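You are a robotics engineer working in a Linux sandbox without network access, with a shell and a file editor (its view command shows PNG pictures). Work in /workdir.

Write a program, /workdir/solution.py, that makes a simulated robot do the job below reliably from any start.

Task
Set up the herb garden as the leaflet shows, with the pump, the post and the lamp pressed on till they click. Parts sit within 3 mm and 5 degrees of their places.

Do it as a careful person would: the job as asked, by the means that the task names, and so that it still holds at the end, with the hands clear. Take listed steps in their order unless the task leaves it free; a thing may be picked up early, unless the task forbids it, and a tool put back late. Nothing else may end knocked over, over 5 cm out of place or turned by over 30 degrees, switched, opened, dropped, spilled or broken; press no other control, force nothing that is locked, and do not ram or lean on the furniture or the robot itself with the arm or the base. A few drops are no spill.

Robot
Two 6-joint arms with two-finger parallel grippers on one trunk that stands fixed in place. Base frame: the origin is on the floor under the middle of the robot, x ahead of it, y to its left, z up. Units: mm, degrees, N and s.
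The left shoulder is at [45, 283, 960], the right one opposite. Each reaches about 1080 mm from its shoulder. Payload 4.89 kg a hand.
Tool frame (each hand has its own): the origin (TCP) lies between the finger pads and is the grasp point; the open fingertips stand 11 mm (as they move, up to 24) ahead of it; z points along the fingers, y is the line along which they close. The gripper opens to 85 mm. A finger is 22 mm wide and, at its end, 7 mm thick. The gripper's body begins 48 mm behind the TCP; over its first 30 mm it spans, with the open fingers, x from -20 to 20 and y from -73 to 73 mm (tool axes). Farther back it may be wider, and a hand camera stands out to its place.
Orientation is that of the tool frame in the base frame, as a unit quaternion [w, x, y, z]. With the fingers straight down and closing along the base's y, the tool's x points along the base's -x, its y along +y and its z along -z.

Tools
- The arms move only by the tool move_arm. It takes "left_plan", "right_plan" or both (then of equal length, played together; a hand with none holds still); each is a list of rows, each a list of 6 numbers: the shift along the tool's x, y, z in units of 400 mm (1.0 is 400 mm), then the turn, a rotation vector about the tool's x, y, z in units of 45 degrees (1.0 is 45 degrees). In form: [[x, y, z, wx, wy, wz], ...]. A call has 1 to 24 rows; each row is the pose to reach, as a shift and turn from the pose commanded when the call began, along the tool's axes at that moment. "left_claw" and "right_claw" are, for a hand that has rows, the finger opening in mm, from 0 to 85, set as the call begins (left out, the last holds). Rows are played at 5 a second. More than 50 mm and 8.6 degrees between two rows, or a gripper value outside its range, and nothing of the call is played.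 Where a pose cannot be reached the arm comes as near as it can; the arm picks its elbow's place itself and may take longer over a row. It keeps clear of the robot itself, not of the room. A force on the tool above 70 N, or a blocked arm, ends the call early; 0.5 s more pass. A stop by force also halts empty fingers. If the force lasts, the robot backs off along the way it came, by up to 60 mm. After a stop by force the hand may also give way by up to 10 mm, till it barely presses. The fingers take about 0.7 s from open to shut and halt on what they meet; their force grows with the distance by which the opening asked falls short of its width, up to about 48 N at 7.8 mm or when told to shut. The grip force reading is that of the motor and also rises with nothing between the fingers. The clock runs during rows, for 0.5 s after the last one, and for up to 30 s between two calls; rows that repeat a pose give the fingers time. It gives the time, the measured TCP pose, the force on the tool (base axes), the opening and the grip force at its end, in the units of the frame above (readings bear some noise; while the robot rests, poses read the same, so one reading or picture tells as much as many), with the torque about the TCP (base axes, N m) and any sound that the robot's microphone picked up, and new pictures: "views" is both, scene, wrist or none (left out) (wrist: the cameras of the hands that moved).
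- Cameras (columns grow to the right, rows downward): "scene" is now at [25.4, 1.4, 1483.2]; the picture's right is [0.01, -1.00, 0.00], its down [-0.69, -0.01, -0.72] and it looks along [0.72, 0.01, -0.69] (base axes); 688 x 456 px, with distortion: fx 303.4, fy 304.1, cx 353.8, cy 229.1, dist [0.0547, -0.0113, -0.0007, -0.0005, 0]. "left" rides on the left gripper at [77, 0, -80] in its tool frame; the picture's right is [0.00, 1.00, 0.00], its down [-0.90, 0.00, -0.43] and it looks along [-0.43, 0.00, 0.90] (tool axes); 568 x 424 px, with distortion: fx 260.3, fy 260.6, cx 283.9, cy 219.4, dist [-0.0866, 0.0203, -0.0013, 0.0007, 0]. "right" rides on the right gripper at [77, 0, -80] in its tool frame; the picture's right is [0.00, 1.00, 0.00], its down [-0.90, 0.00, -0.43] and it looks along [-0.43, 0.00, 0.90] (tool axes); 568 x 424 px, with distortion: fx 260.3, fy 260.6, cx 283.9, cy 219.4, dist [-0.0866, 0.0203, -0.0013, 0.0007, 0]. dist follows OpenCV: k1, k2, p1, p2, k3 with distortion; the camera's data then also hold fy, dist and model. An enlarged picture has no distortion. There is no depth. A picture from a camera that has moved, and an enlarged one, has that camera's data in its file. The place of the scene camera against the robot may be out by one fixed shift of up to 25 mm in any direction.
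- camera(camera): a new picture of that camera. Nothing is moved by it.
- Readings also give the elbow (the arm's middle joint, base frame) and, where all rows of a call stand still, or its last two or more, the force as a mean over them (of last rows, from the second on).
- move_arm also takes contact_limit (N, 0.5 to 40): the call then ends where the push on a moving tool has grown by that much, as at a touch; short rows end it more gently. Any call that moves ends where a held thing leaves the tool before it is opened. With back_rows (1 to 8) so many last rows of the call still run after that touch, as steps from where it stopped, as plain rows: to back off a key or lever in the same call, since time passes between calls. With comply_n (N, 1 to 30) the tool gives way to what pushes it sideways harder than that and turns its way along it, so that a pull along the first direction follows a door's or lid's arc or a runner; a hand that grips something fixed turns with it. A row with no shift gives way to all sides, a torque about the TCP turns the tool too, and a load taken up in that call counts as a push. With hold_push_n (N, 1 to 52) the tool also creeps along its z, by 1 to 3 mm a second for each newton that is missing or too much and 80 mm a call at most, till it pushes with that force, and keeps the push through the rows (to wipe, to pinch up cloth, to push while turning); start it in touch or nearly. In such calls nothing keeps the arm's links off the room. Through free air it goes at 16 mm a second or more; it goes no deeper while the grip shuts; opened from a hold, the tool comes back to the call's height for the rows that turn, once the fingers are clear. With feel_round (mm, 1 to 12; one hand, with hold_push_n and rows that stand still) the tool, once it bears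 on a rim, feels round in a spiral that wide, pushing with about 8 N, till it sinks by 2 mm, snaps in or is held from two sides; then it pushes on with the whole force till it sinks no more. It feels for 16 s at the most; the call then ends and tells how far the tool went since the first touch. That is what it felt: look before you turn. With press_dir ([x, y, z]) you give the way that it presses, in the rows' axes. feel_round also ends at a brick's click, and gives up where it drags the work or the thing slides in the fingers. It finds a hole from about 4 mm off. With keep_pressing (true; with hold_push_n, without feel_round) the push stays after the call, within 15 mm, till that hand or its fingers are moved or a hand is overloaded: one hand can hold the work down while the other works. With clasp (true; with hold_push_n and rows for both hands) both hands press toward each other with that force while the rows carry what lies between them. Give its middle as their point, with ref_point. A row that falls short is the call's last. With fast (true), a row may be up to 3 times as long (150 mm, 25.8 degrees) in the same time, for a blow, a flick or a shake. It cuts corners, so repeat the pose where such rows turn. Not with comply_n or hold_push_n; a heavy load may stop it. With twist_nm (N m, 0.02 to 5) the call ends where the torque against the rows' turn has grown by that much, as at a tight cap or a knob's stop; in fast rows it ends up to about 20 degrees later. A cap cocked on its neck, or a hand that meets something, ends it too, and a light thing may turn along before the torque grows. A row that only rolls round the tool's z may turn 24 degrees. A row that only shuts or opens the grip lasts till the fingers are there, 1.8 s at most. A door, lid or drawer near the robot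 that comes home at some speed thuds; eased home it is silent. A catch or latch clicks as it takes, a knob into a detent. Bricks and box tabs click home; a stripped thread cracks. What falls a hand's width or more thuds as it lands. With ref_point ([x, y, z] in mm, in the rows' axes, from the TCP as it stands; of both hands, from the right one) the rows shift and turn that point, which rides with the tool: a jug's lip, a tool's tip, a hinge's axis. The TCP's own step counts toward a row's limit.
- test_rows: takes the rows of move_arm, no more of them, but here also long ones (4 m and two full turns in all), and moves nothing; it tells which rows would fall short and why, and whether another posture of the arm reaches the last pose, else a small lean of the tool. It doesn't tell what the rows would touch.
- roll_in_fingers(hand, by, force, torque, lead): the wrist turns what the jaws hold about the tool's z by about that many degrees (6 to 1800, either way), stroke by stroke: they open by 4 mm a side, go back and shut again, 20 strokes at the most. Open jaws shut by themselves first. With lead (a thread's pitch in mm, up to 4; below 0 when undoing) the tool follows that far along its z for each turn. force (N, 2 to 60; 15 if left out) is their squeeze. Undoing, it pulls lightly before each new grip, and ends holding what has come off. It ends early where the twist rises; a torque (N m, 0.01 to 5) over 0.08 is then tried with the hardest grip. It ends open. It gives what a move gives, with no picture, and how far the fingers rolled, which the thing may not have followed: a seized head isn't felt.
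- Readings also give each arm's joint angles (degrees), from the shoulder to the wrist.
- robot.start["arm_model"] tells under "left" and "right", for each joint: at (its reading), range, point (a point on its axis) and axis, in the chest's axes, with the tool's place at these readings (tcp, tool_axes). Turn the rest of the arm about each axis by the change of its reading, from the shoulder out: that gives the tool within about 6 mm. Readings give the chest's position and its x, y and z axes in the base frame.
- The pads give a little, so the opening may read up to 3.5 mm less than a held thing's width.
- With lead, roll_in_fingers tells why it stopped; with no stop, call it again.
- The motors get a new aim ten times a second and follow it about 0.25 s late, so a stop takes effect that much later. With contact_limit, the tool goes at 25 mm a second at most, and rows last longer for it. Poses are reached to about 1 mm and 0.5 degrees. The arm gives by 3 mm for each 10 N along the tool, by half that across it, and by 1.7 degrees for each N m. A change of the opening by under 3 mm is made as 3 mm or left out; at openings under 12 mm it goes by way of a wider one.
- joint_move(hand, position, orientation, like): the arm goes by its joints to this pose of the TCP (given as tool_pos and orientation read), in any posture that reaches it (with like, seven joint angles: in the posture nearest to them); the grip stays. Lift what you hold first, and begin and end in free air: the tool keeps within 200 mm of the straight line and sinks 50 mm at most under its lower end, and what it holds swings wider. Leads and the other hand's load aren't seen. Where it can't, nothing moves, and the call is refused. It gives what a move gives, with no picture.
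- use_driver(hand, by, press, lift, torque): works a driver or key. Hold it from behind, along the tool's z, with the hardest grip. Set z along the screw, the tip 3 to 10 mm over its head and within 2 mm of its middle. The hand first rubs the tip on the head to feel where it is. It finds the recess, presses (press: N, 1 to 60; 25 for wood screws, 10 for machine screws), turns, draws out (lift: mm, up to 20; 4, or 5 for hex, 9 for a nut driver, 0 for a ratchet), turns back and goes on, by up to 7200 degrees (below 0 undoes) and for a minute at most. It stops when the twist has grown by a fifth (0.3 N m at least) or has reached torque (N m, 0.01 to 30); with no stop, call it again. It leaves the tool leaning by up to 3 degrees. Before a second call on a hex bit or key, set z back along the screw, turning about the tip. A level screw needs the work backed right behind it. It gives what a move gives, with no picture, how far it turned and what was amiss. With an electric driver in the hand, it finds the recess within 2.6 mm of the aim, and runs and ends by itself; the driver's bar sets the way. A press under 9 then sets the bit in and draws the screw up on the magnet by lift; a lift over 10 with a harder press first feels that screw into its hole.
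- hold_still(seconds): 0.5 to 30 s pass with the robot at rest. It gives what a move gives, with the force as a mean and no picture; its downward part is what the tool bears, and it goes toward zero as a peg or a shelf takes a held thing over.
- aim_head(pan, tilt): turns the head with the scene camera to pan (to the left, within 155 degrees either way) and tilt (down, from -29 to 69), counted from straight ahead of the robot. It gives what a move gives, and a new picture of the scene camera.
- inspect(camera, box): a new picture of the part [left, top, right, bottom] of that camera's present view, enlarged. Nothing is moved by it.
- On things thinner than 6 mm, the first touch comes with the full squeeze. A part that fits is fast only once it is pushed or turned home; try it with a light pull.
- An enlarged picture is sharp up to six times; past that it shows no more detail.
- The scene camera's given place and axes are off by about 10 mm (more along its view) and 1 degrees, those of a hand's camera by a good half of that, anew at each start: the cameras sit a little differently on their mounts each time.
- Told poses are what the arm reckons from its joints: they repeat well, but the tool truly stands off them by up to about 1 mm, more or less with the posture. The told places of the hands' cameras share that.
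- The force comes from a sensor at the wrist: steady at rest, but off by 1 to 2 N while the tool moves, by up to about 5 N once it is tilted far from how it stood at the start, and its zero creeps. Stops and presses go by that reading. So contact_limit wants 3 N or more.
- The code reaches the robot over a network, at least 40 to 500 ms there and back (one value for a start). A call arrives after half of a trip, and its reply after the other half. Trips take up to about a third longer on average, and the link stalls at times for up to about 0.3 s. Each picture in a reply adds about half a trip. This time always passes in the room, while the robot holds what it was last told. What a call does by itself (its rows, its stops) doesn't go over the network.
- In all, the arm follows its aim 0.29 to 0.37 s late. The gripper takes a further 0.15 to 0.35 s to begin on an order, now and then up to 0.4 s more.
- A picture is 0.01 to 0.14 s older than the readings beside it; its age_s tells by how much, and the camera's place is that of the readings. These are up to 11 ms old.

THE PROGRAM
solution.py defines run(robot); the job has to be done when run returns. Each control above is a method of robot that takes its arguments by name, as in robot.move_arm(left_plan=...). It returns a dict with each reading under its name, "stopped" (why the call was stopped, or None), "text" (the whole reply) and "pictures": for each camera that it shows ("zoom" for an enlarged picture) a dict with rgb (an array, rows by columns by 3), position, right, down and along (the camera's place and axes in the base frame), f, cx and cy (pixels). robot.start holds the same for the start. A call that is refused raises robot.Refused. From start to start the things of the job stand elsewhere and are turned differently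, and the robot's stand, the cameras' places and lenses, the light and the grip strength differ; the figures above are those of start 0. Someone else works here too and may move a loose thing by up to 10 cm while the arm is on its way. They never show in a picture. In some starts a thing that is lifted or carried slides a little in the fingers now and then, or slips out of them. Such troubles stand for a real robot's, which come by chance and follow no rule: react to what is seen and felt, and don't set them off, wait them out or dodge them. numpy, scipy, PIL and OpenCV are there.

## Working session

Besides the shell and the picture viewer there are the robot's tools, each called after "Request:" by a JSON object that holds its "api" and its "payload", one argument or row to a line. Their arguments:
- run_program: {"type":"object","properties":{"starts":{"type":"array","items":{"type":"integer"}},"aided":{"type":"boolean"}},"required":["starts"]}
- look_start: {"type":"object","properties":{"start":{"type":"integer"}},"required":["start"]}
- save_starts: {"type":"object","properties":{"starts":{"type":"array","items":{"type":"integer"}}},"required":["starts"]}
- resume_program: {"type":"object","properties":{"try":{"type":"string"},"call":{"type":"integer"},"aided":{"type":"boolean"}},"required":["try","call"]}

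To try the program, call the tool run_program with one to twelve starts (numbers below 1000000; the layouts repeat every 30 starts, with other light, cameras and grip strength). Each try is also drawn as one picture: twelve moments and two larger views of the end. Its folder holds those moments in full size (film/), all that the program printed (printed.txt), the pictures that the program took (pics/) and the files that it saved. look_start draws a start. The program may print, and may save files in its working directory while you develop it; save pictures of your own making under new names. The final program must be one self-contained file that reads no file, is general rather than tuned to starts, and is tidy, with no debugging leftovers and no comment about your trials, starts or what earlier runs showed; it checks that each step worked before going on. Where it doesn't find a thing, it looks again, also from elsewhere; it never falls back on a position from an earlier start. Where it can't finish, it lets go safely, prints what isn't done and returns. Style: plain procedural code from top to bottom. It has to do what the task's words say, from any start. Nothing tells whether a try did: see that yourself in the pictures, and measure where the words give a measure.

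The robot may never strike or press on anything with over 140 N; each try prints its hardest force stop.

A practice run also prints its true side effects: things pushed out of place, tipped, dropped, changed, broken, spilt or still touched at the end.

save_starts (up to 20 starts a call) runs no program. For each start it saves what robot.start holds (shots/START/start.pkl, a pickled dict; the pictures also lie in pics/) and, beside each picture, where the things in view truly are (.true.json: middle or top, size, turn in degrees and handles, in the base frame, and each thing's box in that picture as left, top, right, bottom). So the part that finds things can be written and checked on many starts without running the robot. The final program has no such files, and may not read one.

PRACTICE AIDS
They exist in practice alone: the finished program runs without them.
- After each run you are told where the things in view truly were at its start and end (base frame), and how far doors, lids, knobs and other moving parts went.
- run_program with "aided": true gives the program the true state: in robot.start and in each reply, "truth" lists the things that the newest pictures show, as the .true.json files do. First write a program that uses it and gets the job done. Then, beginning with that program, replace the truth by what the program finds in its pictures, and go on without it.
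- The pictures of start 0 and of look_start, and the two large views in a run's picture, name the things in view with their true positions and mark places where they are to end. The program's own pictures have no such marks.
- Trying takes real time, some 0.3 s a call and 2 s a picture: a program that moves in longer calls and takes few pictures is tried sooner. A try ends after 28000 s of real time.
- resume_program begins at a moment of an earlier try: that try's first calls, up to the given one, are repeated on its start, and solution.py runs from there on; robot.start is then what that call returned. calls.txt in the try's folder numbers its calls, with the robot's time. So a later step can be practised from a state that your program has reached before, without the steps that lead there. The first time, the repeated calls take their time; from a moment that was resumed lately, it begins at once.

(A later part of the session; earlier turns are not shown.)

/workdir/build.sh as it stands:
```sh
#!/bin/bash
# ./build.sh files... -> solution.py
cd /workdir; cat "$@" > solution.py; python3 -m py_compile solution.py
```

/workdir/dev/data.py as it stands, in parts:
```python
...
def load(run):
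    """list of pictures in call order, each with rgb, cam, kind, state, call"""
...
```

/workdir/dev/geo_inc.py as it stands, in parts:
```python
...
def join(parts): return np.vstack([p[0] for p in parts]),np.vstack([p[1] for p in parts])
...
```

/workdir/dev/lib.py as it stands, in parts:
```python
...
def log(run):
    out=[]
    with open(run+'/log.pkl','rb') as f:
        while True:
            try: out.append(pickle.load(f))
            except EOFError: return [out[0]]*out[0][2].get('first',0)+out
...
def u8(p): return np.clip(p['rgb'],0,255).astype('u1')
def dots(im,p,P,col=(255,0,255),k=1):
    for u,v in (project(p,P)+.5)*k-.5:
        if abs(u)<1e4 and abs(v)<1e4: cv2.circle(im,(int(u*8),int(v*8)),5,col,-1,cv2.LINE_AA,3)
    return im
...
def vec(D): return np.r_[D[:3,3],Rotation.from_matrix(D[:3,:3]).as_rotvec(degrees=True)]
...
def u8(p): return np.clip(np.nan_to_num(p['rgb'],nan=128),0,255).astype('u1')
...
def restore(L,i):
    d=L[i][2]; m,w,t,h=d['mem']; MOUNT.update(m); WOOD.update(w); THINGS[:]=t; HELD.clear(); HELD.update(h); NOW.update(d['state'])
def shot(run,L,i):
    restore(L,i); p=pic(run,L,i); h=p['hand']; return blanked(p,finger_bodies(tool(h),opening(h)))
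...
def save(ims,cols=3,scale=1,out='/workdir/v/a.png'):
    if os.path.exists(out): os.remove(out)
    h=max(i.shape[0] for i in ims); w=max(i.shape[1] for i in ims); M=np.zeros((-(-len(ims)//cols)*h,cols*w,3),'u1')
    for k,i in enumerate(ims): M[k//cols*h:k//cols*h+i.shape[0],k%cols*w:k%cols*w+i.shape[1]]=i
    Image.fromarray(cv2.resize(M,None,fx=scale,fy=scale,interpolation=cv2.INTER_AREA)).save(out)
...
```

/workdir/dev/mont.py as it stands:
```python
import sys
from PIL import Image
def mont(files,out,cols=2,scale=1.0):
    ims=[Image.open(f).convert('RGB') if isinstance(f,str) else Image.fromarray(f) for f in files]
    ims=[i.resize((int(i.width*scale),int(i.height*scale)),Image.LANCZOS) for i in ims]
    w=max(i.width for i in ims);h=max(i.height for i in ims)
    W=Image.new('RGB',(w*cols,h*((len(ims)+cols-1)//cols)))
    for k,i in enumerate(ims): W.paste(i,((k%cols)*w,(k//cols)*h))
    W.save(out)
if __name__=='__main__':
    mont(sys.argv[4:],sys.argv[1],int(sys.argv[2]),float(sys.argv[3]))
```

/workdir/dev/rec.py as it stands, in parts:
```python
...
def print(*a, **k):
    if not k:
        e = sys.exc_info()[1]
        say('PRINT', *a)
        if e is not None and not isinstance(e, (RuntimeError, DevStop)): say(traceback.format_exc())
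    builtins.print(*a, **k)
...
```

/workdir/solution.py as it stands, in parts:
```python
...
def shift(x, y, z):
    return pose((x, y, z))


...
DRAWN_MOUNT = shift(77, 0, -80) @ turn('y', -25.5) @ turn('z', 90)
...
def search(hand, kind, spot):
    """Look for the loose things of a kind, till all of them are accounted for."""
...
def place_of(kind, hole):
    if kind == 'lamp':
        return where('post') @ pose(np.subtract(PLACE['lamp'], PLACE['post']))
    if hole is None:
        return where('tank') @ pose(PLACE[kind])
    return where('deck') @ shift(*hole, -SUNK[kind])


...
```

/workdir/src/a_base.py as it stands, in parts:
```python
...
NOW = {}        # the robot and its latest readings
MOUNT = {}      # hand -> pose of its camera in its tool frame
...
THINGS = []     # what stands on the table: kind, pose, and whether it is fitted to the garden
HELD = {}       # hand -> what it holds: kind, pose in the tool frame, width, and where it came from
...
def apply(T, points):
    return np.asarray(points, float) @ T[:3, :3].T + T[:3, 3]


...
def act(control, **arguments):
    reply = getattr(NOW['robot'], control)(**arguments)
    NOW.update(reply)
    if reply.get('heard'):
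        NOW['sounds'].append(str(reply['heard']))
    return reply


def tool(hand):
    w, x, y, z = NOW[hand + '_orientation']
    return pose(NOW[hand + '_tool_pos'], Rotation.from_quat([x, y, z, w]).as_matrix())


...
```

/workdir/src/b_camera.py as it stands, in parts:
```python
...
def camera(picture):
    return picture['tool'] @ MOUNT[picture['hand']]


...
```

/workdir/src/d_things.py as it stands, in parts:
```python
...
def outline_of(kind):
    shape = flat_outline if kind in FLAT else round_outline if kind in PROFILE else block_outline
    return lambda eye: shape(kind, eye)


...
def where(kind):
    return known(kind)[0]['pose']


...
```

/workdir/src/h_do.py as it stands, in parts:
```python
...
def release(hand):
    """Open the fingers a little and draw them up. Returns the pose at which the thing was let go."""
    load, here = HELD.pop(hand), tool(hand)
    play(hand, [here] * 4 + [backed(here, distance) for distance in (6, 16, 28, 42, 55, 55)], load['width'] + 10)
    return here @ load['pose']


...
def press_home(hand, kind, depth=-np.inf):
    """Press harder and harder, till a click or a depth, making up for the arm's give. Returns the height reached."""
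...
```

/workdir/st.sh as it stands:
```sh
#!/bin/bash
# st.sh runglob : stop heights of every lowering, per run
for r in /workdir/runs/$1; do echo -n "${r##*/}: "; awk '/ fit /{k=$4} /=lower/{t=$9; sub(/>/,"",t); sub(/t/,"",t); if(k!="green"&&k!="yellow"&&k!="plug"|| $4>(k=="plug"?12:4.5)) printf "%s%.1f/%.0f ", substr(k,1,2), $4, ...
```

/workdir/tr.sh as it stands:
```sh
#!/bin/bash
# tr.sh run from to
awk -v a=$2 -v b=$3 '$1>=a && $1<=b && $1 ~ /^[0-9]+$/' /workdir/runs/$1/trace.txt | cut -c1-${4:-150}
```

View /workdir/v/a.png

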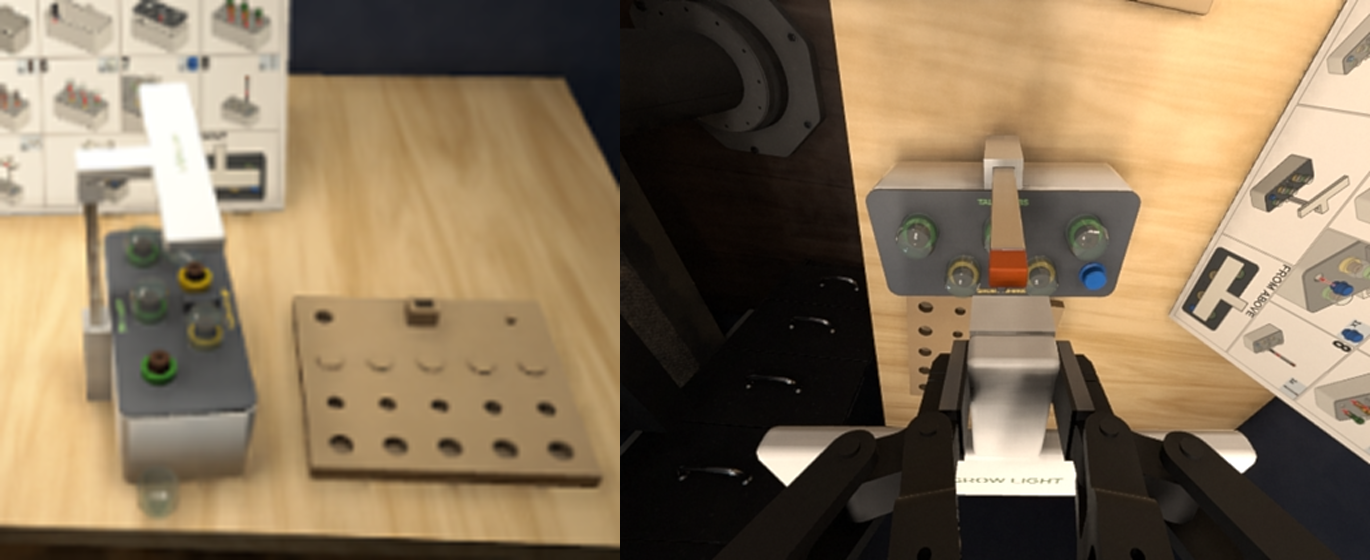

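```bash
cd /workdir; ./tr.sh 033_start127 290 400 140 | grep -v "fit_garden\|=choose\|=pick True\|well_held"; ./st.sh '03[35]*' | sed 's/do[0-9.\/-]* //g'
```

```text
290  683   =fit_loose True dome<858.2 -461.5 764.7 y-180.0 t180.0> s0.73 b0.70
293  691   =fit_loose True dome<858.2 -461.6 764.5 y-180.0 t180.0> s0.69 b0.73
295  697   =clasp True <853.9 -452.8 771.5 y119.8 t155.9> F[-0.2 -0.5 -0.2] w39.1 g6
296  699  hand_over right <820.8 37.3 829.8 y21.9 t0.1>
297  699   =fit_load 0.77 dome<-6.3 0.0 10.3 y-62.4 t24.0>
297  699   =meeting [<719.7 183.1 923.6 y164.0 t96.9> <-3.3 3.3 31.5 y135.0 t168.0> 39.55] 
306  725   =clasp True <730.9 210.6 925.6 y-37.6 t95.0> F[-1.9 -1.5  0.2] w38.4 g5
308  729  =hand_over left 
308  729  insert left dome [42.50 -26]
311  738    =fit_load 0.72 dome<1.5 -0.1 31.2 y134.2 t168.0>
312  740   =line_up <816.2 36.8 859.9 y-172.8 t167.9> 
313  742   =lower -0.48 <816.9 36.9 859.4 y-172.6 t168.3> F[-0.8 -0.2  4.5] w38.4 g5
314  745  =release <821.7 37.5 828.5 y52.5 t0.4> <816.5 36.8 912.6 y-172.6 t168.3> F[ 0.  -0.4 -0.1] w49.9 g0
315  745  =sits <821.2 37.6 829.0 y22.3 t0.1> s0.49 [ 0.1  0.1  0.1 -0.   0.  -0. ]
315  745 =fit True 
315  745 fit cap [103 -30]
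315  745  pick right cap<967.9 -78.0 729.7 y-0.0 t0.0> <878.7 56.9 817.1 y22.3 t0.1>
318  754   =fit_loose True cap<965.4 -78.8 729.5 y0.0 t0.1> s0.73 b0.78
320  760   =clasp True <952.2 -82.3 770.3 y-165.4 t143.9> F[-1.2 -1.8  3.1] w23.9 g25
321  762  set_down right
321  762   =resting_place <848.1 -51.8 770.8 y-120.4 t144.0> 
324  774   =release <854.6 -40.1 729.8 y44.9 t0.5> <847.8 -51.7 825.6 y-120.4 t144.3> F[-1.  -0.8  0.1] w35.2 g0
324  774  pick right cap<855.0 -40.0 730.0 y45.0 t0.0> <878.7 56.9 817.1 y22.3 t0.1>
326  777   =fit_loose True cap<855.6 -39.5 729.8 y45.0 t0.1> s0.75 b0.82
328  783   =clasp True <854.4 -44.1 770.7 y-104.8 t167.8> F[-0.3 -0.7 -0.3] w24.8 g25
329  785  insert right cap [103 -30]
331  789    =fit_load 0.82 cap<4.1 0.1 40.9 y-149.2 t167.7>
332  790   =line_up <874.7 53.8 857.8 y-142.3 t167.6> 
333  792   =lower 6.85 <874.5 53.9 864.6 y-142.6 t167.7> F[-0.5 -0.7 -1.2] w24.8 g25
334  795  =release <878.3 56.6 823.7 y7.2 t0.1> <874.6 54.0 920.7 y-142.6 t167.7> F[-0.7 -0.1 -0.5] w34.7 g0
337  802   =press None <880.7 58.8 869.5 y-142.4 t167.4> F[-2.4 -1.8 18.3] w0.0 g33
338  804   =press None <880.8 58.8 869.7 y-142.6 t167.7> F[ 0.2 -0.5  4.2] w0.0 g33
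339  806  =tamp True <881.0 58.9 913.1 y-142.6 t167.7> F[-0.3 -0.2 -0.8] w0.0 g34
339  806 =fit True 
339  806 fit post None
339  806  pick right post<860.4 -230.3 735.5 y-90.0 t0.0> <741.2 119.1 789.9 y22.4 t0.2>
341  809   =fit_loose True post<860.0 -231.3 735.2 y-89.0 t0.0> s0.82 b0.82
343  815   =clasp True <860.1 -234.5 937.6 y-88.9 t168.3> F[ 0.1 -0.2 -0.4] w12.0 g43
344  817  insert right post None
346  822    =fit_load 0.97 post<37.0 0.1 198.9 y0.0 t168.4>
347  822    =fit_load 1.91 post<36.9 0.3 198.9 y0.1 t168.4>
347  822    =fit_seat True [<771.9 46.8 824.6 y22.1 t0.2> 0.97]
349  830   =line_up <738.0 119.0 992.8 y-157.8 t168.3> 
350  835   =lower 1.01 <737.9 119.0 993.8 y-157.9 t168.0> F[-0.6 -0.9  0.7] w12.0 g43
351  837   =press None <738.0 119.0 993.6 y-157.9 t168.0> F[ 0.1 -0.8 10.3] w12.0 g43
352  839   =press None <737.7 119.0 993.4 y-157.9 t167.8> F[-1.6 -1.7 21.2] w12.0 g43
352  839      ! move_arm stopped= [array([738.2, 119. , 992.3])] heard=snap
353  841   =press None <738.2 119.0 992.3 y-157.9 t167.4> F[-2.  -2.6 28.7] w12.0 g43
354  843   =press None <738.4 119.0 992.3 y-158.0 t167.5> F[-2.2 -2.2  2.6] w12.0 g42
355  846  =release <744.8 122.4 790.2 y-158.1 t0.9> <738.5 119.0 1045.2 y-157.4 t168.1> F[-0.9 -0.8 -0.9] w22.1 g0
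355  846 =fit True 
355  846 fit lamp None
355  846  measure_garden left
365  870  pick left lamp<864.9 397.3 771.9 y-95.9 t1.4> <772.2 46.5 1004.2 y22.1 t0.1>
370  877   =fit_loose True lamp<865.7 397.4 772.8 y-96.0 t0.2> s0.73 b0.82
373  887   =fit_loose True lamp<865.9 397.4 773.1 y-96.0 t0.7> s0.72 b0.82
375  893   =clasp True <941.4 389.4 779.3 y-6.1 t179.5> F[-0.1 -0.3  0.6] w32.0 g43
376  895  insert left lamp None
379  905    =fit_load 0.53 lamp<-76.2 0.4 6.9 y89.7 t179.8>
380  907   =line_up <743.6 117.1 1011.2 y111.8 t179.9> 
381  909   =lower 17.28 <743.3 116.4 1028.5 y111.8 t179.9> F[ 0.7 -3.5 -2.8] w32.0 g43
382  927   =press None <744.4 116.2 1013.0 y112.0 t177.4> F[-3.1  4.6  4.9] w32.0 g43
383  929   =press None <744.3 116.2 1012.9 y111.8 t177.4> F[-3.2  5.  12. ] w32.0 g43
384  931   =press None <744.4 116.2 1012.7 y111.8 t177.4> F[-3.8  5.1 21.4] w32.0 g43
384  931      ! move_arm stopped= [array([ 744.2,  116.4, 1012.1])] heard=snap
385  934   =press None <744.2 116.4 1012.1 y111.9 t177.4> F[-4.3  5.2 27.5] w32.0 g43
386  936   =press None <744.2 116.3 1012.1 y111.9 t177.4> F[-2.1  4.3  1.3] w32.0 g43
387  940  =release <773.0 45.5 1008.6 y22.2 t2.8> <744.5 114.4 1065.9 y111.9 t177.5> F[-0.4 -0.7 -0.4] w42.3 g0
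387  940 =fit True 
390  945 PRINT The herb garden is set up.
390  945 PRINT cpu 75
033_start122: SLIP S SD SLIP S SD P! S SLIP S SD P! S pu7.3/0 de0.6/0 SLIP S P! S P! S S P! S P! S S S 
033_start125: pu8.0/0 de4.1/12 ca9.3/24 po1.4/24 la3.5/11 
033_start126: pu8.4/0 de5.2/0 SLIP S ca-1.0/0 po-0.1/25 la16.5/13 
033_start127: pu17.9/0 SLIP de1.4/0 SD SD ca6.8/12 po1.0/12 la17.3/0 
033_start128: pu8.0/0 de1.3/12 SD SLIP S ca4.7/24 po0.6/25 la1.1/12 
033_start130: pu12.1/1 de0.6/0 ca6.8/24 po1.3/24 la1.4/0 
033_start133: pu7.4/12 de5.3/3 P! S P! S ca-1.7/12 po3.9/0 la2.2/14 
033_start134: SD pu6.2/24 de2.2/0 SLIP S P! S ca-1.1/24 po0.8/12 SLIP S la4.1/36 
033_start136: pu8.4/0 de5.7/5 P! S ca-1.2/24 po-0.2/24 la16.3/0 
033_start139: SLIP S pu7.2/0 de0.3/0 ca-0.7/24 po1.3/24 la2.1/1 
033_start142: SD P! S P! S P! S P! S P! S P! S 
033_start147: pu7.6/12 de1.1/0 ca6.0/0 po0.7/0 la5.4/12 
035_start150: pu11.7/3 de7.2/12 SD ca-1.2/24 po1.3/1 la3.4/0 
035_start153: P! S pu7.1/0 de1.9/0 SLIP S P! S P! S SLIP S S 
035_start154: SD pu5.8/12 de1.3/0 P! S ca0.0/24 po1.0/0 la1.2/12 
035_start159: pu8.3/0 de6.2/0 ca-0.9/24 po0.0/0 la18.8/1 
035_start162: pu7.3/0 de1.5/0 SD SD ca5.6/28 po0.4/24 la2.0/12 
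035_start171: pu7.5/1 de7.1/1 P! S S 
035_start173: P! S pu8.2/0 de1.2/0 SLIP S SD ca-0.5/24 po2.5/12 la2.5/0 
035_start174: pu8.6/0 SD de0.7/0 ca10.3/24 po3.1/24 la2.7/12 
035_start175: pu8.2/0 de6.3/0 P! S SD ca-0.7/24 po1.9/12 la2.1/0 
035_start176: SD pu7.5/0 de1.1/1 P! S SD SLIP S SD SLIP S ye49.0/12 ye48.4/13 ye49.3/12 ye48.3/12 ye47.6/12 ye47.5/12 ye48.6/12 ye48.5/13 ye48.1/12 ye48.5/12 ye47.8/12 ye47.0/12 ye46.9/12 ye48.0/12 ye48.2/12 SD P! S SLIP S ca-2.0/13 po3.3/0 la16.9/6 
035_start178: SD P! S pu7.1/0 de5.5/0 P! S SD SD ca6.1/24 po1.7/24 la19.4/24 
035_start179: pu10.4/23 de1.7/0 gr7.4/24 SLIP P! S ca3.6/12 po2.2/12 la1.8/0 
```

```bash
cd /workdir; head -40 runs/034_start127/trace.txt | cut -c1-150; cat > dev/x1.py <<'E'

def tell(tag):
    r = act('camera', camera='scene')
    T = tool('left')
    print(tag, 't%.1f' % NOW['time'], T[:3, 3].round(1), Rotation.from_matrix(T[:3, :3] @ NOW['T0'][:3, :3].T).as_rotvec(degrees=True).round(2), 'F', NOW['left_wrist_force'], 'M', NOW['left_moment'], NOW['sounds'])
    print('    ', ' '.join('%s%s' % (t['name'].split()[-1][:4], np.round(t.get('centre') or t.get('top'), 1).tolist()) for t in r['truth'] if any(k in t['name'] for k in ('dome', 'tank', 'deck', 'lamp'))))
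_press = press
def press(*a, **k):
    _press(*a, **k); tell('press %s' % a[1])
    if 'feel_round' in k: print(NOW['text'][:50])
def run(robot):
    NOW.update(robot.start, robot=robot, sounds=[], missed=[])
    NOW['T0'] = tool('left')
    HELD['left'] = {'kind': 'lamp', 'width': 32, 'pose': np.eye(4)}
    tell('start')
    press('left', 9, feel_round=3)
    press_home('left', 'lamp')
    release('left'); tell('released')
E
./build.sh src/*.py dev/x1.py
```

```text
355  846 review
355  846  measure_garden right
362  860   =fit_garden True <772.9 46.0 823.5 y22.1 t0.2> s0.74
362  860  =measure_garden [pic pic pic] 
362  860  =shows True dome n3 s0.84 [-1.1  0.6 -0.1 -0.  -0.   0. ]
362  860  =shows False dome n3 s0.35 [ 1.   0.1  0.2 -0.   0.  -0. ]
363  860   =shows False dome n1 s0.12 [ 0.3  0.   0.  -0.   0.  -0. ]
367  868   =fit_garden True <772.8 46.1 824.1 y22.0 t0.2> s0.69
367  868   =shows False dome n2 s0.37 [ 1.   0.4  0.2 -0.   0.1  0. ]
367  868  =sits False 
367  868  =shows False dome n3 s0.11 [ 0.1  0.6  0.1 -0.   0.  -0. ]
368  868   =shows False dome n1 s0.10 [-0.1  0.5  0.1 -0.  -0.   0. ]
373  880   =fit_garden True <772.9 46.1 824.5 y22.1 t0.2> s0.70
373  880   =shows False dome n2 s0.21 [ 0.3  0.1  0.1 -0.   0.   0. ]
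373  880  =sits False 
373  880  =shows True dome n3 s0.82 [-0.5 -0.4 -0.3  0.  -0.   0. ]
373  880  =shows True dome n3 s0.79 [-0.  -0.  -0.4  0.  -0.   0. ]
373  880  =shows True cap n3 s0.79 [ 0.3  0.3 -0.4 -0.  -0.  -0. ]
373  880  astray right dome [0 24] 3
373  880   search right dome [763.5  68.  829.5]
380  892    =list_parts None [dome<796.7 82.3 864.2 y180.0 t179.1> dome<703.8 60.0 843.0 y95.7 t57.7>]
380  892  =astray True 
380  892  astray right dome [85 24] 3
380  892   search right dome [842.2 100.  829.6]
387  908    =list_parts None [dome<796.5 82.0 864.5 y-180.0 t179.4> dome<699.0 62.1 836.8 y74.6 t55.1>]
387  908  =astray True 
387  908 =review False 
387  908 fit dome [0 24]
387  908  =choose [left dome<796.5 82.0 864.5 y-180.0 t179.4>] 
387  908  pick left dome<796.5 82.0 864.5 y-180.0 t179.4> <763.5 68.0 829.5 y22.1 t0.2>
393  926   =fit_loose True dome<796.4 82.2 864.0 y-180.0 t179.7> s0.78 b0.84
395  932   =fit_loose True dome<796.4 82.2 864.0 y-180.0 t179.4> s0.78 b0.81
397  937   =clasp True <796.4 81.9 872.6 y90.4 t179.3> F[ 0.2 -0.7  0.6] w38.9 g5
398  939  =pick True 
398  939  hand_over left <763.5 68.0 829.5 y22.1 t0.2>
399  939   =fit_load 0.76 dome<0.3 -0.0 8.6 y-89.6 t0.2>
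399  939   =meeting [<645.3 -86.7 999.1 y-131.2 t95.2> <4.7 -0.0 31.5 y-0.0 t168.0> 39.55] 
408  964   =clasp True <662.1 -112.6 999.8 y-154.8 t95.0> F[ 0.9  1.  -0.9] w38.9 g5
410  969  =hand_over right 
410  969  =well_held True 
```

Request:
{"api": "resume_program", "payload": {
  "try": "036_start182",
  "call": 421,
  "aided": true
}}

```text
start 182: the program ran to its end; ended at 964 s after 15 calls; force stops 0; side effects: none; picture: runs/037_start182/film.png
truly, at the start (base frame, mm): garden tank middle [770.0, 14.0, 777.0], turned 8.0 degrees; planting deck middle [708.0, 363.0, 756.0], turned -90.0 degrees; green pod basket middle [633.0, -145.0, 759.0], turned 68.0 degrees; peat plug middle [753.0, -126.0, 762.0], turned -2.0 degrees; pod dome middle [792.0, -172.0, 765.0], turned -90.0 degrees; green pod basket middle [675.0, -280.0, 764.0], turned -90.0 degrees; peat plug middle [730.0, -226.0, 767.0], turned -90.0 degrees; pod dome middle [792.0, -226.0, 765.0], turned -90.0 degrees; green pod basket middle [608.0, -371.0, 759.0], turned 18.0 degrees; peat plug middle [730.0, -280.0, 767.0], turned -90.0 degrees; pod dome middle [792.0, -280.0, 765.0], turned -90.0 degrees; yellow pod basket middle [624.0, -217.0, 759.0], turned 125.0 degrees; peat plug middle [952.0, -245.0, 762.0], turned 42.0 degrees; pod dome middle [792.0, -334.0, 765.0], turned -90.0 degrees; yellow pod basket middle [661.0, -451.0, 759.0], turned 121.0 degrees; peat plug middle [730.0, -388.0, 767.0], turned -90.0 degrees
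truly, at the end (base frame, mm): garden tank middle [767.0, 11.0, 777.0], turned 8.0 degrees; planting deck middle [769.0, -2.0, 831.0], turned 8.0 degrees; green pod basket middle [766.0, 21.0, 810.0], turned 106.0 degrees; peat plug middle [816.0, -22.0, 817.0], turned -3.0 degrees; pod dome middle [682.0, 9.0, 846.0], turned -67.0 degrees; green pod basket middle [682.0, 10.0, 810.0], turned -67.0 degrees; peat plug middle [731.0, -34.0, 817.0], turned -83.0 degrees; pod dome middle [765.0, 22.0, 846.0], turned -68.0 degrees; green pod basket middle [850.0, 33.0, 810.0], turned -89.0 degrees; peat plug middle [766.0, 22.0, 817.0], turned -68.0 degrees; pod dome middle [849.0, 32.0, 846.0], turned -67.0 degrees; yellow pod basket middle [730.0, -34.0, 810.0], turned 124.0 degrees; peat plug middle [850.0, 33.0, 817.0], turned 62.0 degrees; pod dome middle [844.0, -120.0, 749.0], turned 76.0 degrees; yellow pod basket middle [815.0, -21.0, 810.0], turned 154.0 degrees; peat plug middle [683.0, 9.0, 817.0], turned -52.0 degrees
start t930.5 [ 758.8   76.4 1028.8] [0. 0. 0.] F [-1.3, 0.2, -1.7] M [-0.01, -0.13, 0.01] []
     tank[768.0, 11.0, 777.0] deck[770.0, -2.0, 831.0] dome[682.0, 9.0, 846.0] dome[765.0, 22.0, 846.0] dome[849.0, 33.0, 846.0] dome[815.0, -22.0, 846.0]
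press 9 t949.6 [ 758.    77.1 1012.4] [-2.09 -0.31  0.17] F [0.9, -2.3, 6.5] M [0.18, -0.25, -0.19] ['thud']
     tank[767.0, 11.0, 778.0] deck[769.0, -3.0, 832.0] dome[682.0, 9.0, 846.0] dome[765.0, 22.0, 846.0] dome[849.0, 32.0, 846.0] dome[844.0, -120.0, 749.0]
taken
press 12 t951.8 [ 758.    77.2 1012.4] [-2.09 -0.34 -0.15] F [0.3, -2.0, 10.0] M [0.24, -0.25, 0.07] ['thud']
     tank[767.0, 11.0, 777.0] deck[769.0, -3.0, 831.0] dome[682.0, 9.0, 846.0] dome[765.0, 22.0, 846.0] dome[849.0, 32.0, 846.0] dome[844.0, -120.0, 749.0]
press 22 t954.1 [ 758.    77.2 1012.3] [-2.25 -0.37 -0.31] F [-0.5, -1.8, 20.9] M [0.19, -0.1, 0.02] ['thud']
     tank[767.0, 11.0, 777.0] deck[769.0, -3.0, 831.0] dome[682.0, 9.0, 846.0] dome[765.0, 22.0, 846.0] dome[849.0, 32.0, 846.0] dome[844.0, -120.0, 749.0]
press 30 t956.3 [ 757.9   77.2 1012.2] [-2.33 -0.42  0.02] F [-0.6, -1.4, 28.1] M [0.02, 0.05, -0.07] ['thud']
     tank[767.0, 11.0, 777.0] deck[769.0, -3.0, 831.0] dome[682.0, 9.0, 846.0] dome[765.0, 22.0, 846.0] dome[849.0, 32.0, 846.0] dome[844.0, -120.0, 749.0]
press 38 t958.6 [ 758.3   77.3 1011.4] [-2.4  -0.49  0.19] F [-2.1, -1.5, 36.9] M [0.07, -0.08, -0.14] ['thud', 'snap']
     tank[767.0, 11.0, 777.0] deck[769.0, -2.0, 831.0] dome[682.0, 9.0, 846.0] dome[765.0, 22.0, 846.0] dome[849.0, 32.0, 846.0] dome[844.0, -120.0, 749.0]
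press 3 t960.8 [ 758.2   77.2 1011.4] [-2.41 -0.35  0.01] F [0.2, -2.1, 0.9] M [-0.03, -0.39, 0.3] ['thud', 'snap']
     tank[767.0, 11.0, 777.0] deck[769.0, -2.0, 831.0] dome[682.0, 9.0, 846.0] dome[765.0, 22.0, 846.0] dome[849.0, 32.0, 846.0] dome[844.0, -120.0, 749.0]
released t963.9 [ 757.4   77.3 1064.3] [-2.53  0.16 -0.53] F [-1.7, 0.3, -1.4] M [-0.1, -0.23, 0.05] ['thud', 'snap']
     tank[767.0, 11.0, 777.0] deck[769.0, -2.0, 831.0] dome[682.0, 9.0, 846.0] dome[765.0, 22.0, 846.0] dome[849.0, 32.0, 846.0] dome[844.0, -120.0, 749.0]
```

```bash
cd /workdir; cp dev/sol_036.py solution.py; export OMP_NUM_THREADS=1; cat > dev/q8.py <<'E'
exec(open('/workdir/dev/lib.py').read())
import re
out=[]
for run in sorted(glob.glob('/workdir/runs/03[35]_*')+glob.glob('/workdir/runs/029_*')):
    tx=open(run+'/trace.txt').read().split('\n')
    ins=[k for k,l in enumerate(tx) if re.search(r'insert \w+ lamp',l)]
    if not ins: continue
    seg=tx[ins[-1]:]
    lo=[l for l in seg if '=lower' in l]; rel=[l for l in seg if '=release' in l]
    if not lo or not rel: continue
    L=log(run); a=int(lo[0].split()[0])-1; b=int(rel[0].split()[0])-2
    h='left' if 'left_plan' in L[a][1] else 'right'
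    i=max(k for k in range(a) if L[k][0]=='inspect')
    restore(L,a-1); T0=tool(h); held=HELD[h]['pose']; M0=np.array(NOW[h+'_moment']);F0=np.array(NOW[h+'_wrist_force'])
    restore(L,b); T1=tool(h); M=np.array(NOW[h+'_moment'])-M0; F=np.array(NOW[h+'_wrist_force'])-F0
    P=place_of('lamp',None); mouth=shift(0,80,-34)
    d=vec(inv(P@mouth)@T1@held@mouth)
    fl=[l for l in seg if '=fit_load' in l][0].split()[3]
    print(run[-12:],h[0],'low %5.1f'%float(lo[0].split()[3]),'fit',fl,'held',vec(inv(held))[:3].round(0),'cam y %4.0f'%(inv(held)@DRAWN_MOUNT)[1,3],'end',d.round(1),'F',(F@P[:3,:3]).round(1),'M',(M@P[:3,:3]).round(2))
    out.append((run,i,h,a,b))
pickle.dump(out,open('/workdir/dev/lampcases.pkl','wb'))
E
python3 dev/q8.py
```

```text
029_start101 l low   5.8 fit 0.63 held [-0. 78.  6.] cam y    8 end [ 0.4 -1.2  2.5 -0.1  0.   0. ] F [ 0.2 -0.5  2.1] M [-0.11 -0.    0.01]
029_start105 l low  18.9 fit 0.93 held [ 1. 53.  7.] cam y  -24 end [-0.4 -2.   0.8  0.3 -0.2  0.4] F [5.  2.  3.3] M [ 0.17 -0.14  0.  ]
029_start107 l low  16.0 fit 0.62 held [-0. 52.  6.] cam y  128 end [ 2.1 -2.1 -2.  -1.2 -0.3  0.3] F [-1.   3.9  4.4] M [0.11 0.21 0.04]
029_start108 l low   1.9 fit 0.60 held [-0. 49.  7.] cam y  108 end [ 0.2 -0.4 -0.1 -0.5  0.  -0.2] F [0.2 0.5 4. ] M [-0.15  0.08 -0.01]
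029_start110 l low  19.0 fit 0.95 held [-0. 73.  8.] cam y  -21 end [ 0.9 -2.7  1.2  0.3  0.   0.3] F [2.5 5.2 4.1] M [0.12 0.13 0.28]
/029_start90 l low   6.3 fit 0.81 held [-0. 77.  7.] cam y    1 end [ 0.5 -0.3  2.5 -0.3 -0.  -0. ] F [ 0.3 -0.3  5.5] M [ 0.   -0.01  0.06]
/029_start91 l low   2.4 fit 0.53 held [ 0. 76.  6.] cam y  152 end [-0.4 -0.1  0.3  0.   0.3 -0.1] F [0.5 0.6 3. ] M [-0.16  0.04 -0.03]
033_start125 l low   3.5 fit 0.63 held [ 0. 79.  8.] cam y  170 end [ 0.4  0.2 -0.1  0.1  0.1  0.2] F [-1.   0.6  3.2] M [-0.22 -0.25  0.01]
033_start126 l low  16.5 fit 0.66 held [ 1. 49.  8.] cam y  106 end [-1.7 -0.4  0.7 -0.6 -0.3  0. ] F [ 1.9 -5.4  2.8] M [-0.19 -0.28  0.07]
033_start127 l low  17.3 fit 0.53 held [ 0. 76.  7.] cam y  153 end [ 0.  -2.9  0.7 -2.7  0.3  0.1] F [0.1 5.2 2.7] M [-0.02 -0.38 -0.04]
033_start128 l low   1.1 fit 0.69 held [ 0. 79.  7.] cam y  170 end [ 0.8 -0.5 -1.  -0.5 -0.4  0.2] F [-2.5  1.5  1.3] M [-0.4  -0.24 -0.01]
033_start130 l low   1.4 fit 0.70 held [-0. 52.  7.] cam y  127 end [ 0.4  0.2  0.2 -0.4 -0.1  0.2] F [0.5 0.4 3.6] M [-0.24  0.16  0.01]
033_start133 l low   2.2 fit 0.69 held [-0. 79.  8.] cam y  172 end [-0.3  0.2  1.  -0.5  0.2  0.1] F [ 0.5 -0.8  3.1] M [-0.38  0.05 -0.  ]
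033_start134 l low   4.1 fit 0.78 held [-0. 40.  7.] cam y   55 end [ 0.4 -0.6  1.7  0.1  0.2 -0. ] F [-0.8  0.3  3.6] M [ 0.14 -0.18 -0.03]
033_start136 l low  16.3 fit 0.45 held [ 0. 77.  6.] cam y  154 end [ 2.1 -1.7 -7.1  0.2  0.1  2.5] F [-0.9  2.4  2.1] M [-0.09 -0.05 -0.03]
033_start139 l low   2.1 fit 0.68 held [ 0. 52.  6.] cam y  128 end [ 0.   0.   0.2 -0.6 -0.1 -0.1] F [-1.2  2.1  3.5] M [-0.48 -0.01 -0.01]
033_start147 l low   5.4 fit 0.87 held [-0. 74.  6.] cam y  -18 end [ 0.  -1.1  2.3 -0.4  0.  -0.1] F [ 0.8 -4.2  2.4] M [-0.05 -0.12  0.02]
035_start150 l low   3.4 fit 0.77 held [ 0. 77.  7.] cam y    0 end [ 0.2 -0.4  1.3 -0.   0.1  0.1] F [ 0.  -0.7  4.1] M [-0.01  0.06  0.01]
035_start154 l low   1.2 fit 0.62 held [ 0. 73.  8.] cam y  131 end [-0.1  0.5  0.3 -0.   0.1  0.1] F [-0.5 -0.3  3.6] M [0.12 0.33 0.04]
035_start159 l low  18.8 fit 0.90 held [-1. 77.  6.] cam y    0 end [ 0.3 -0.9  1.1  0.8  0.1 -0.2] F [0.5 0.2 1.4] M [-0.15  0.06  0.  ]
035_start162 l low   2.0 fit 0.66 held [-0. 80.  8.] cam y  170 end [ 0.3  0.2  0.6 -0.5  0.1 -0.3] F [-0.3  0.3  3.5] M [-0.35 -0.01  0.01]
035_start173 l low   2.5 fit 0.66 held [ 1. 75.  7.] cam y  151 end [-0.8 -0.4  1.1 -0.3  0.1 -0.3] F [ 1.7 -3.6  3.9] M [-0.1   0.11 -0.04]
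035_start174 l low   2.7 fit 0.70 held [-0. 79.  8.] cam y  170 end [ 0.6  0.1  0.8 -0.6 -0.1 -0.1] F [0.8 0.5 3.3] M [-0.38  0.08  0.01]
035_start175 l low   2.1 fit 0.69 held [ 0. 52.  6.] cam y  129 end [-0.2  0.4  0.7  0.1  0.   0. ] F [0.2 0.5 4.1] M [-0.05  0.04 -0.01]
035_start176 l low  16.9 fit 0.45 held [ 0. 77.  7.] cam y  161 end [-0.3 -2.  -0.5 -0.2  0.5 -0.1] F [1.  5.8 2.4] M [-0.31  0.13  0.27]
035_start178 l low  19.4 fit 0.80 held [-0. 69.  8.] cam y  -34 end [ 1.7 -1.   1.6  1.3 -1.2 -0. ] F [4.2 5.6 2.8] M [0.18 0.14 0.05]
035_start179 l low   1.8 fit 0.55 held [ 0. 75.  7.] cam y  151 end [-0.3 -0.1  0.5 -0.1 -0.2  0. ] F [-0.6 -0.2  1.7] M [-0.11  0.21  0.02]
```

```bash
cd /workdir; export OMP_NUM_THREADS=1; cat > dev/q9.py <<'E'
exec(open('/workdir/dev/lib.py').read())
cases=pickle.load(open('/workdir/dev/lampcases.pkl','rb')); ims=[]; data=[]
for run,i,h,a,b in cases:
    L=log(run); p=shot(run,L,i); restore(L,i+1); NOW.update(L[i][2]['state'])
    low=None
    held=HELD[h]['pose'].copy(); post=where('post').copy()
    restore(L,a); T1=tool(h); low=(T1@held-place_of('lamp',None))[2,3]
    data.append((run,p,h,dict(MOUNT),list(THINGS),dict(HELD),low,L[i][2]['state'],L[i][2]['mem'][3][h]['pose']))
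    im=u8(p); im=cv2.resize(im,None,fx=2,fy=2,interpolation=cv2.INTER_CUBIC)
    for kind,T,col in (('post',post,(255,0,255)),('lamp',p['tool']@held,(0,255,0))):
        rows=outline_of(kind)(apply(inv(T),camera(p)[:3,3])); dots(im,p,apply(T,rows[:,:3]),col,2)
    ims.append(cv2.putText(im,'%s %.0f'%(run[-7:],low),(5,45),0,1.6,(255,0,0),3))
pickle.dump(data,open('/workdir/dev/lampdata.pkl','wb'))
sel=[k for k,d in enumerate(data) if d[6]>10]
save([ims[k] for k in sel],3,.58)
E
python3 dev/q9.py
```

```text
(no output)
```

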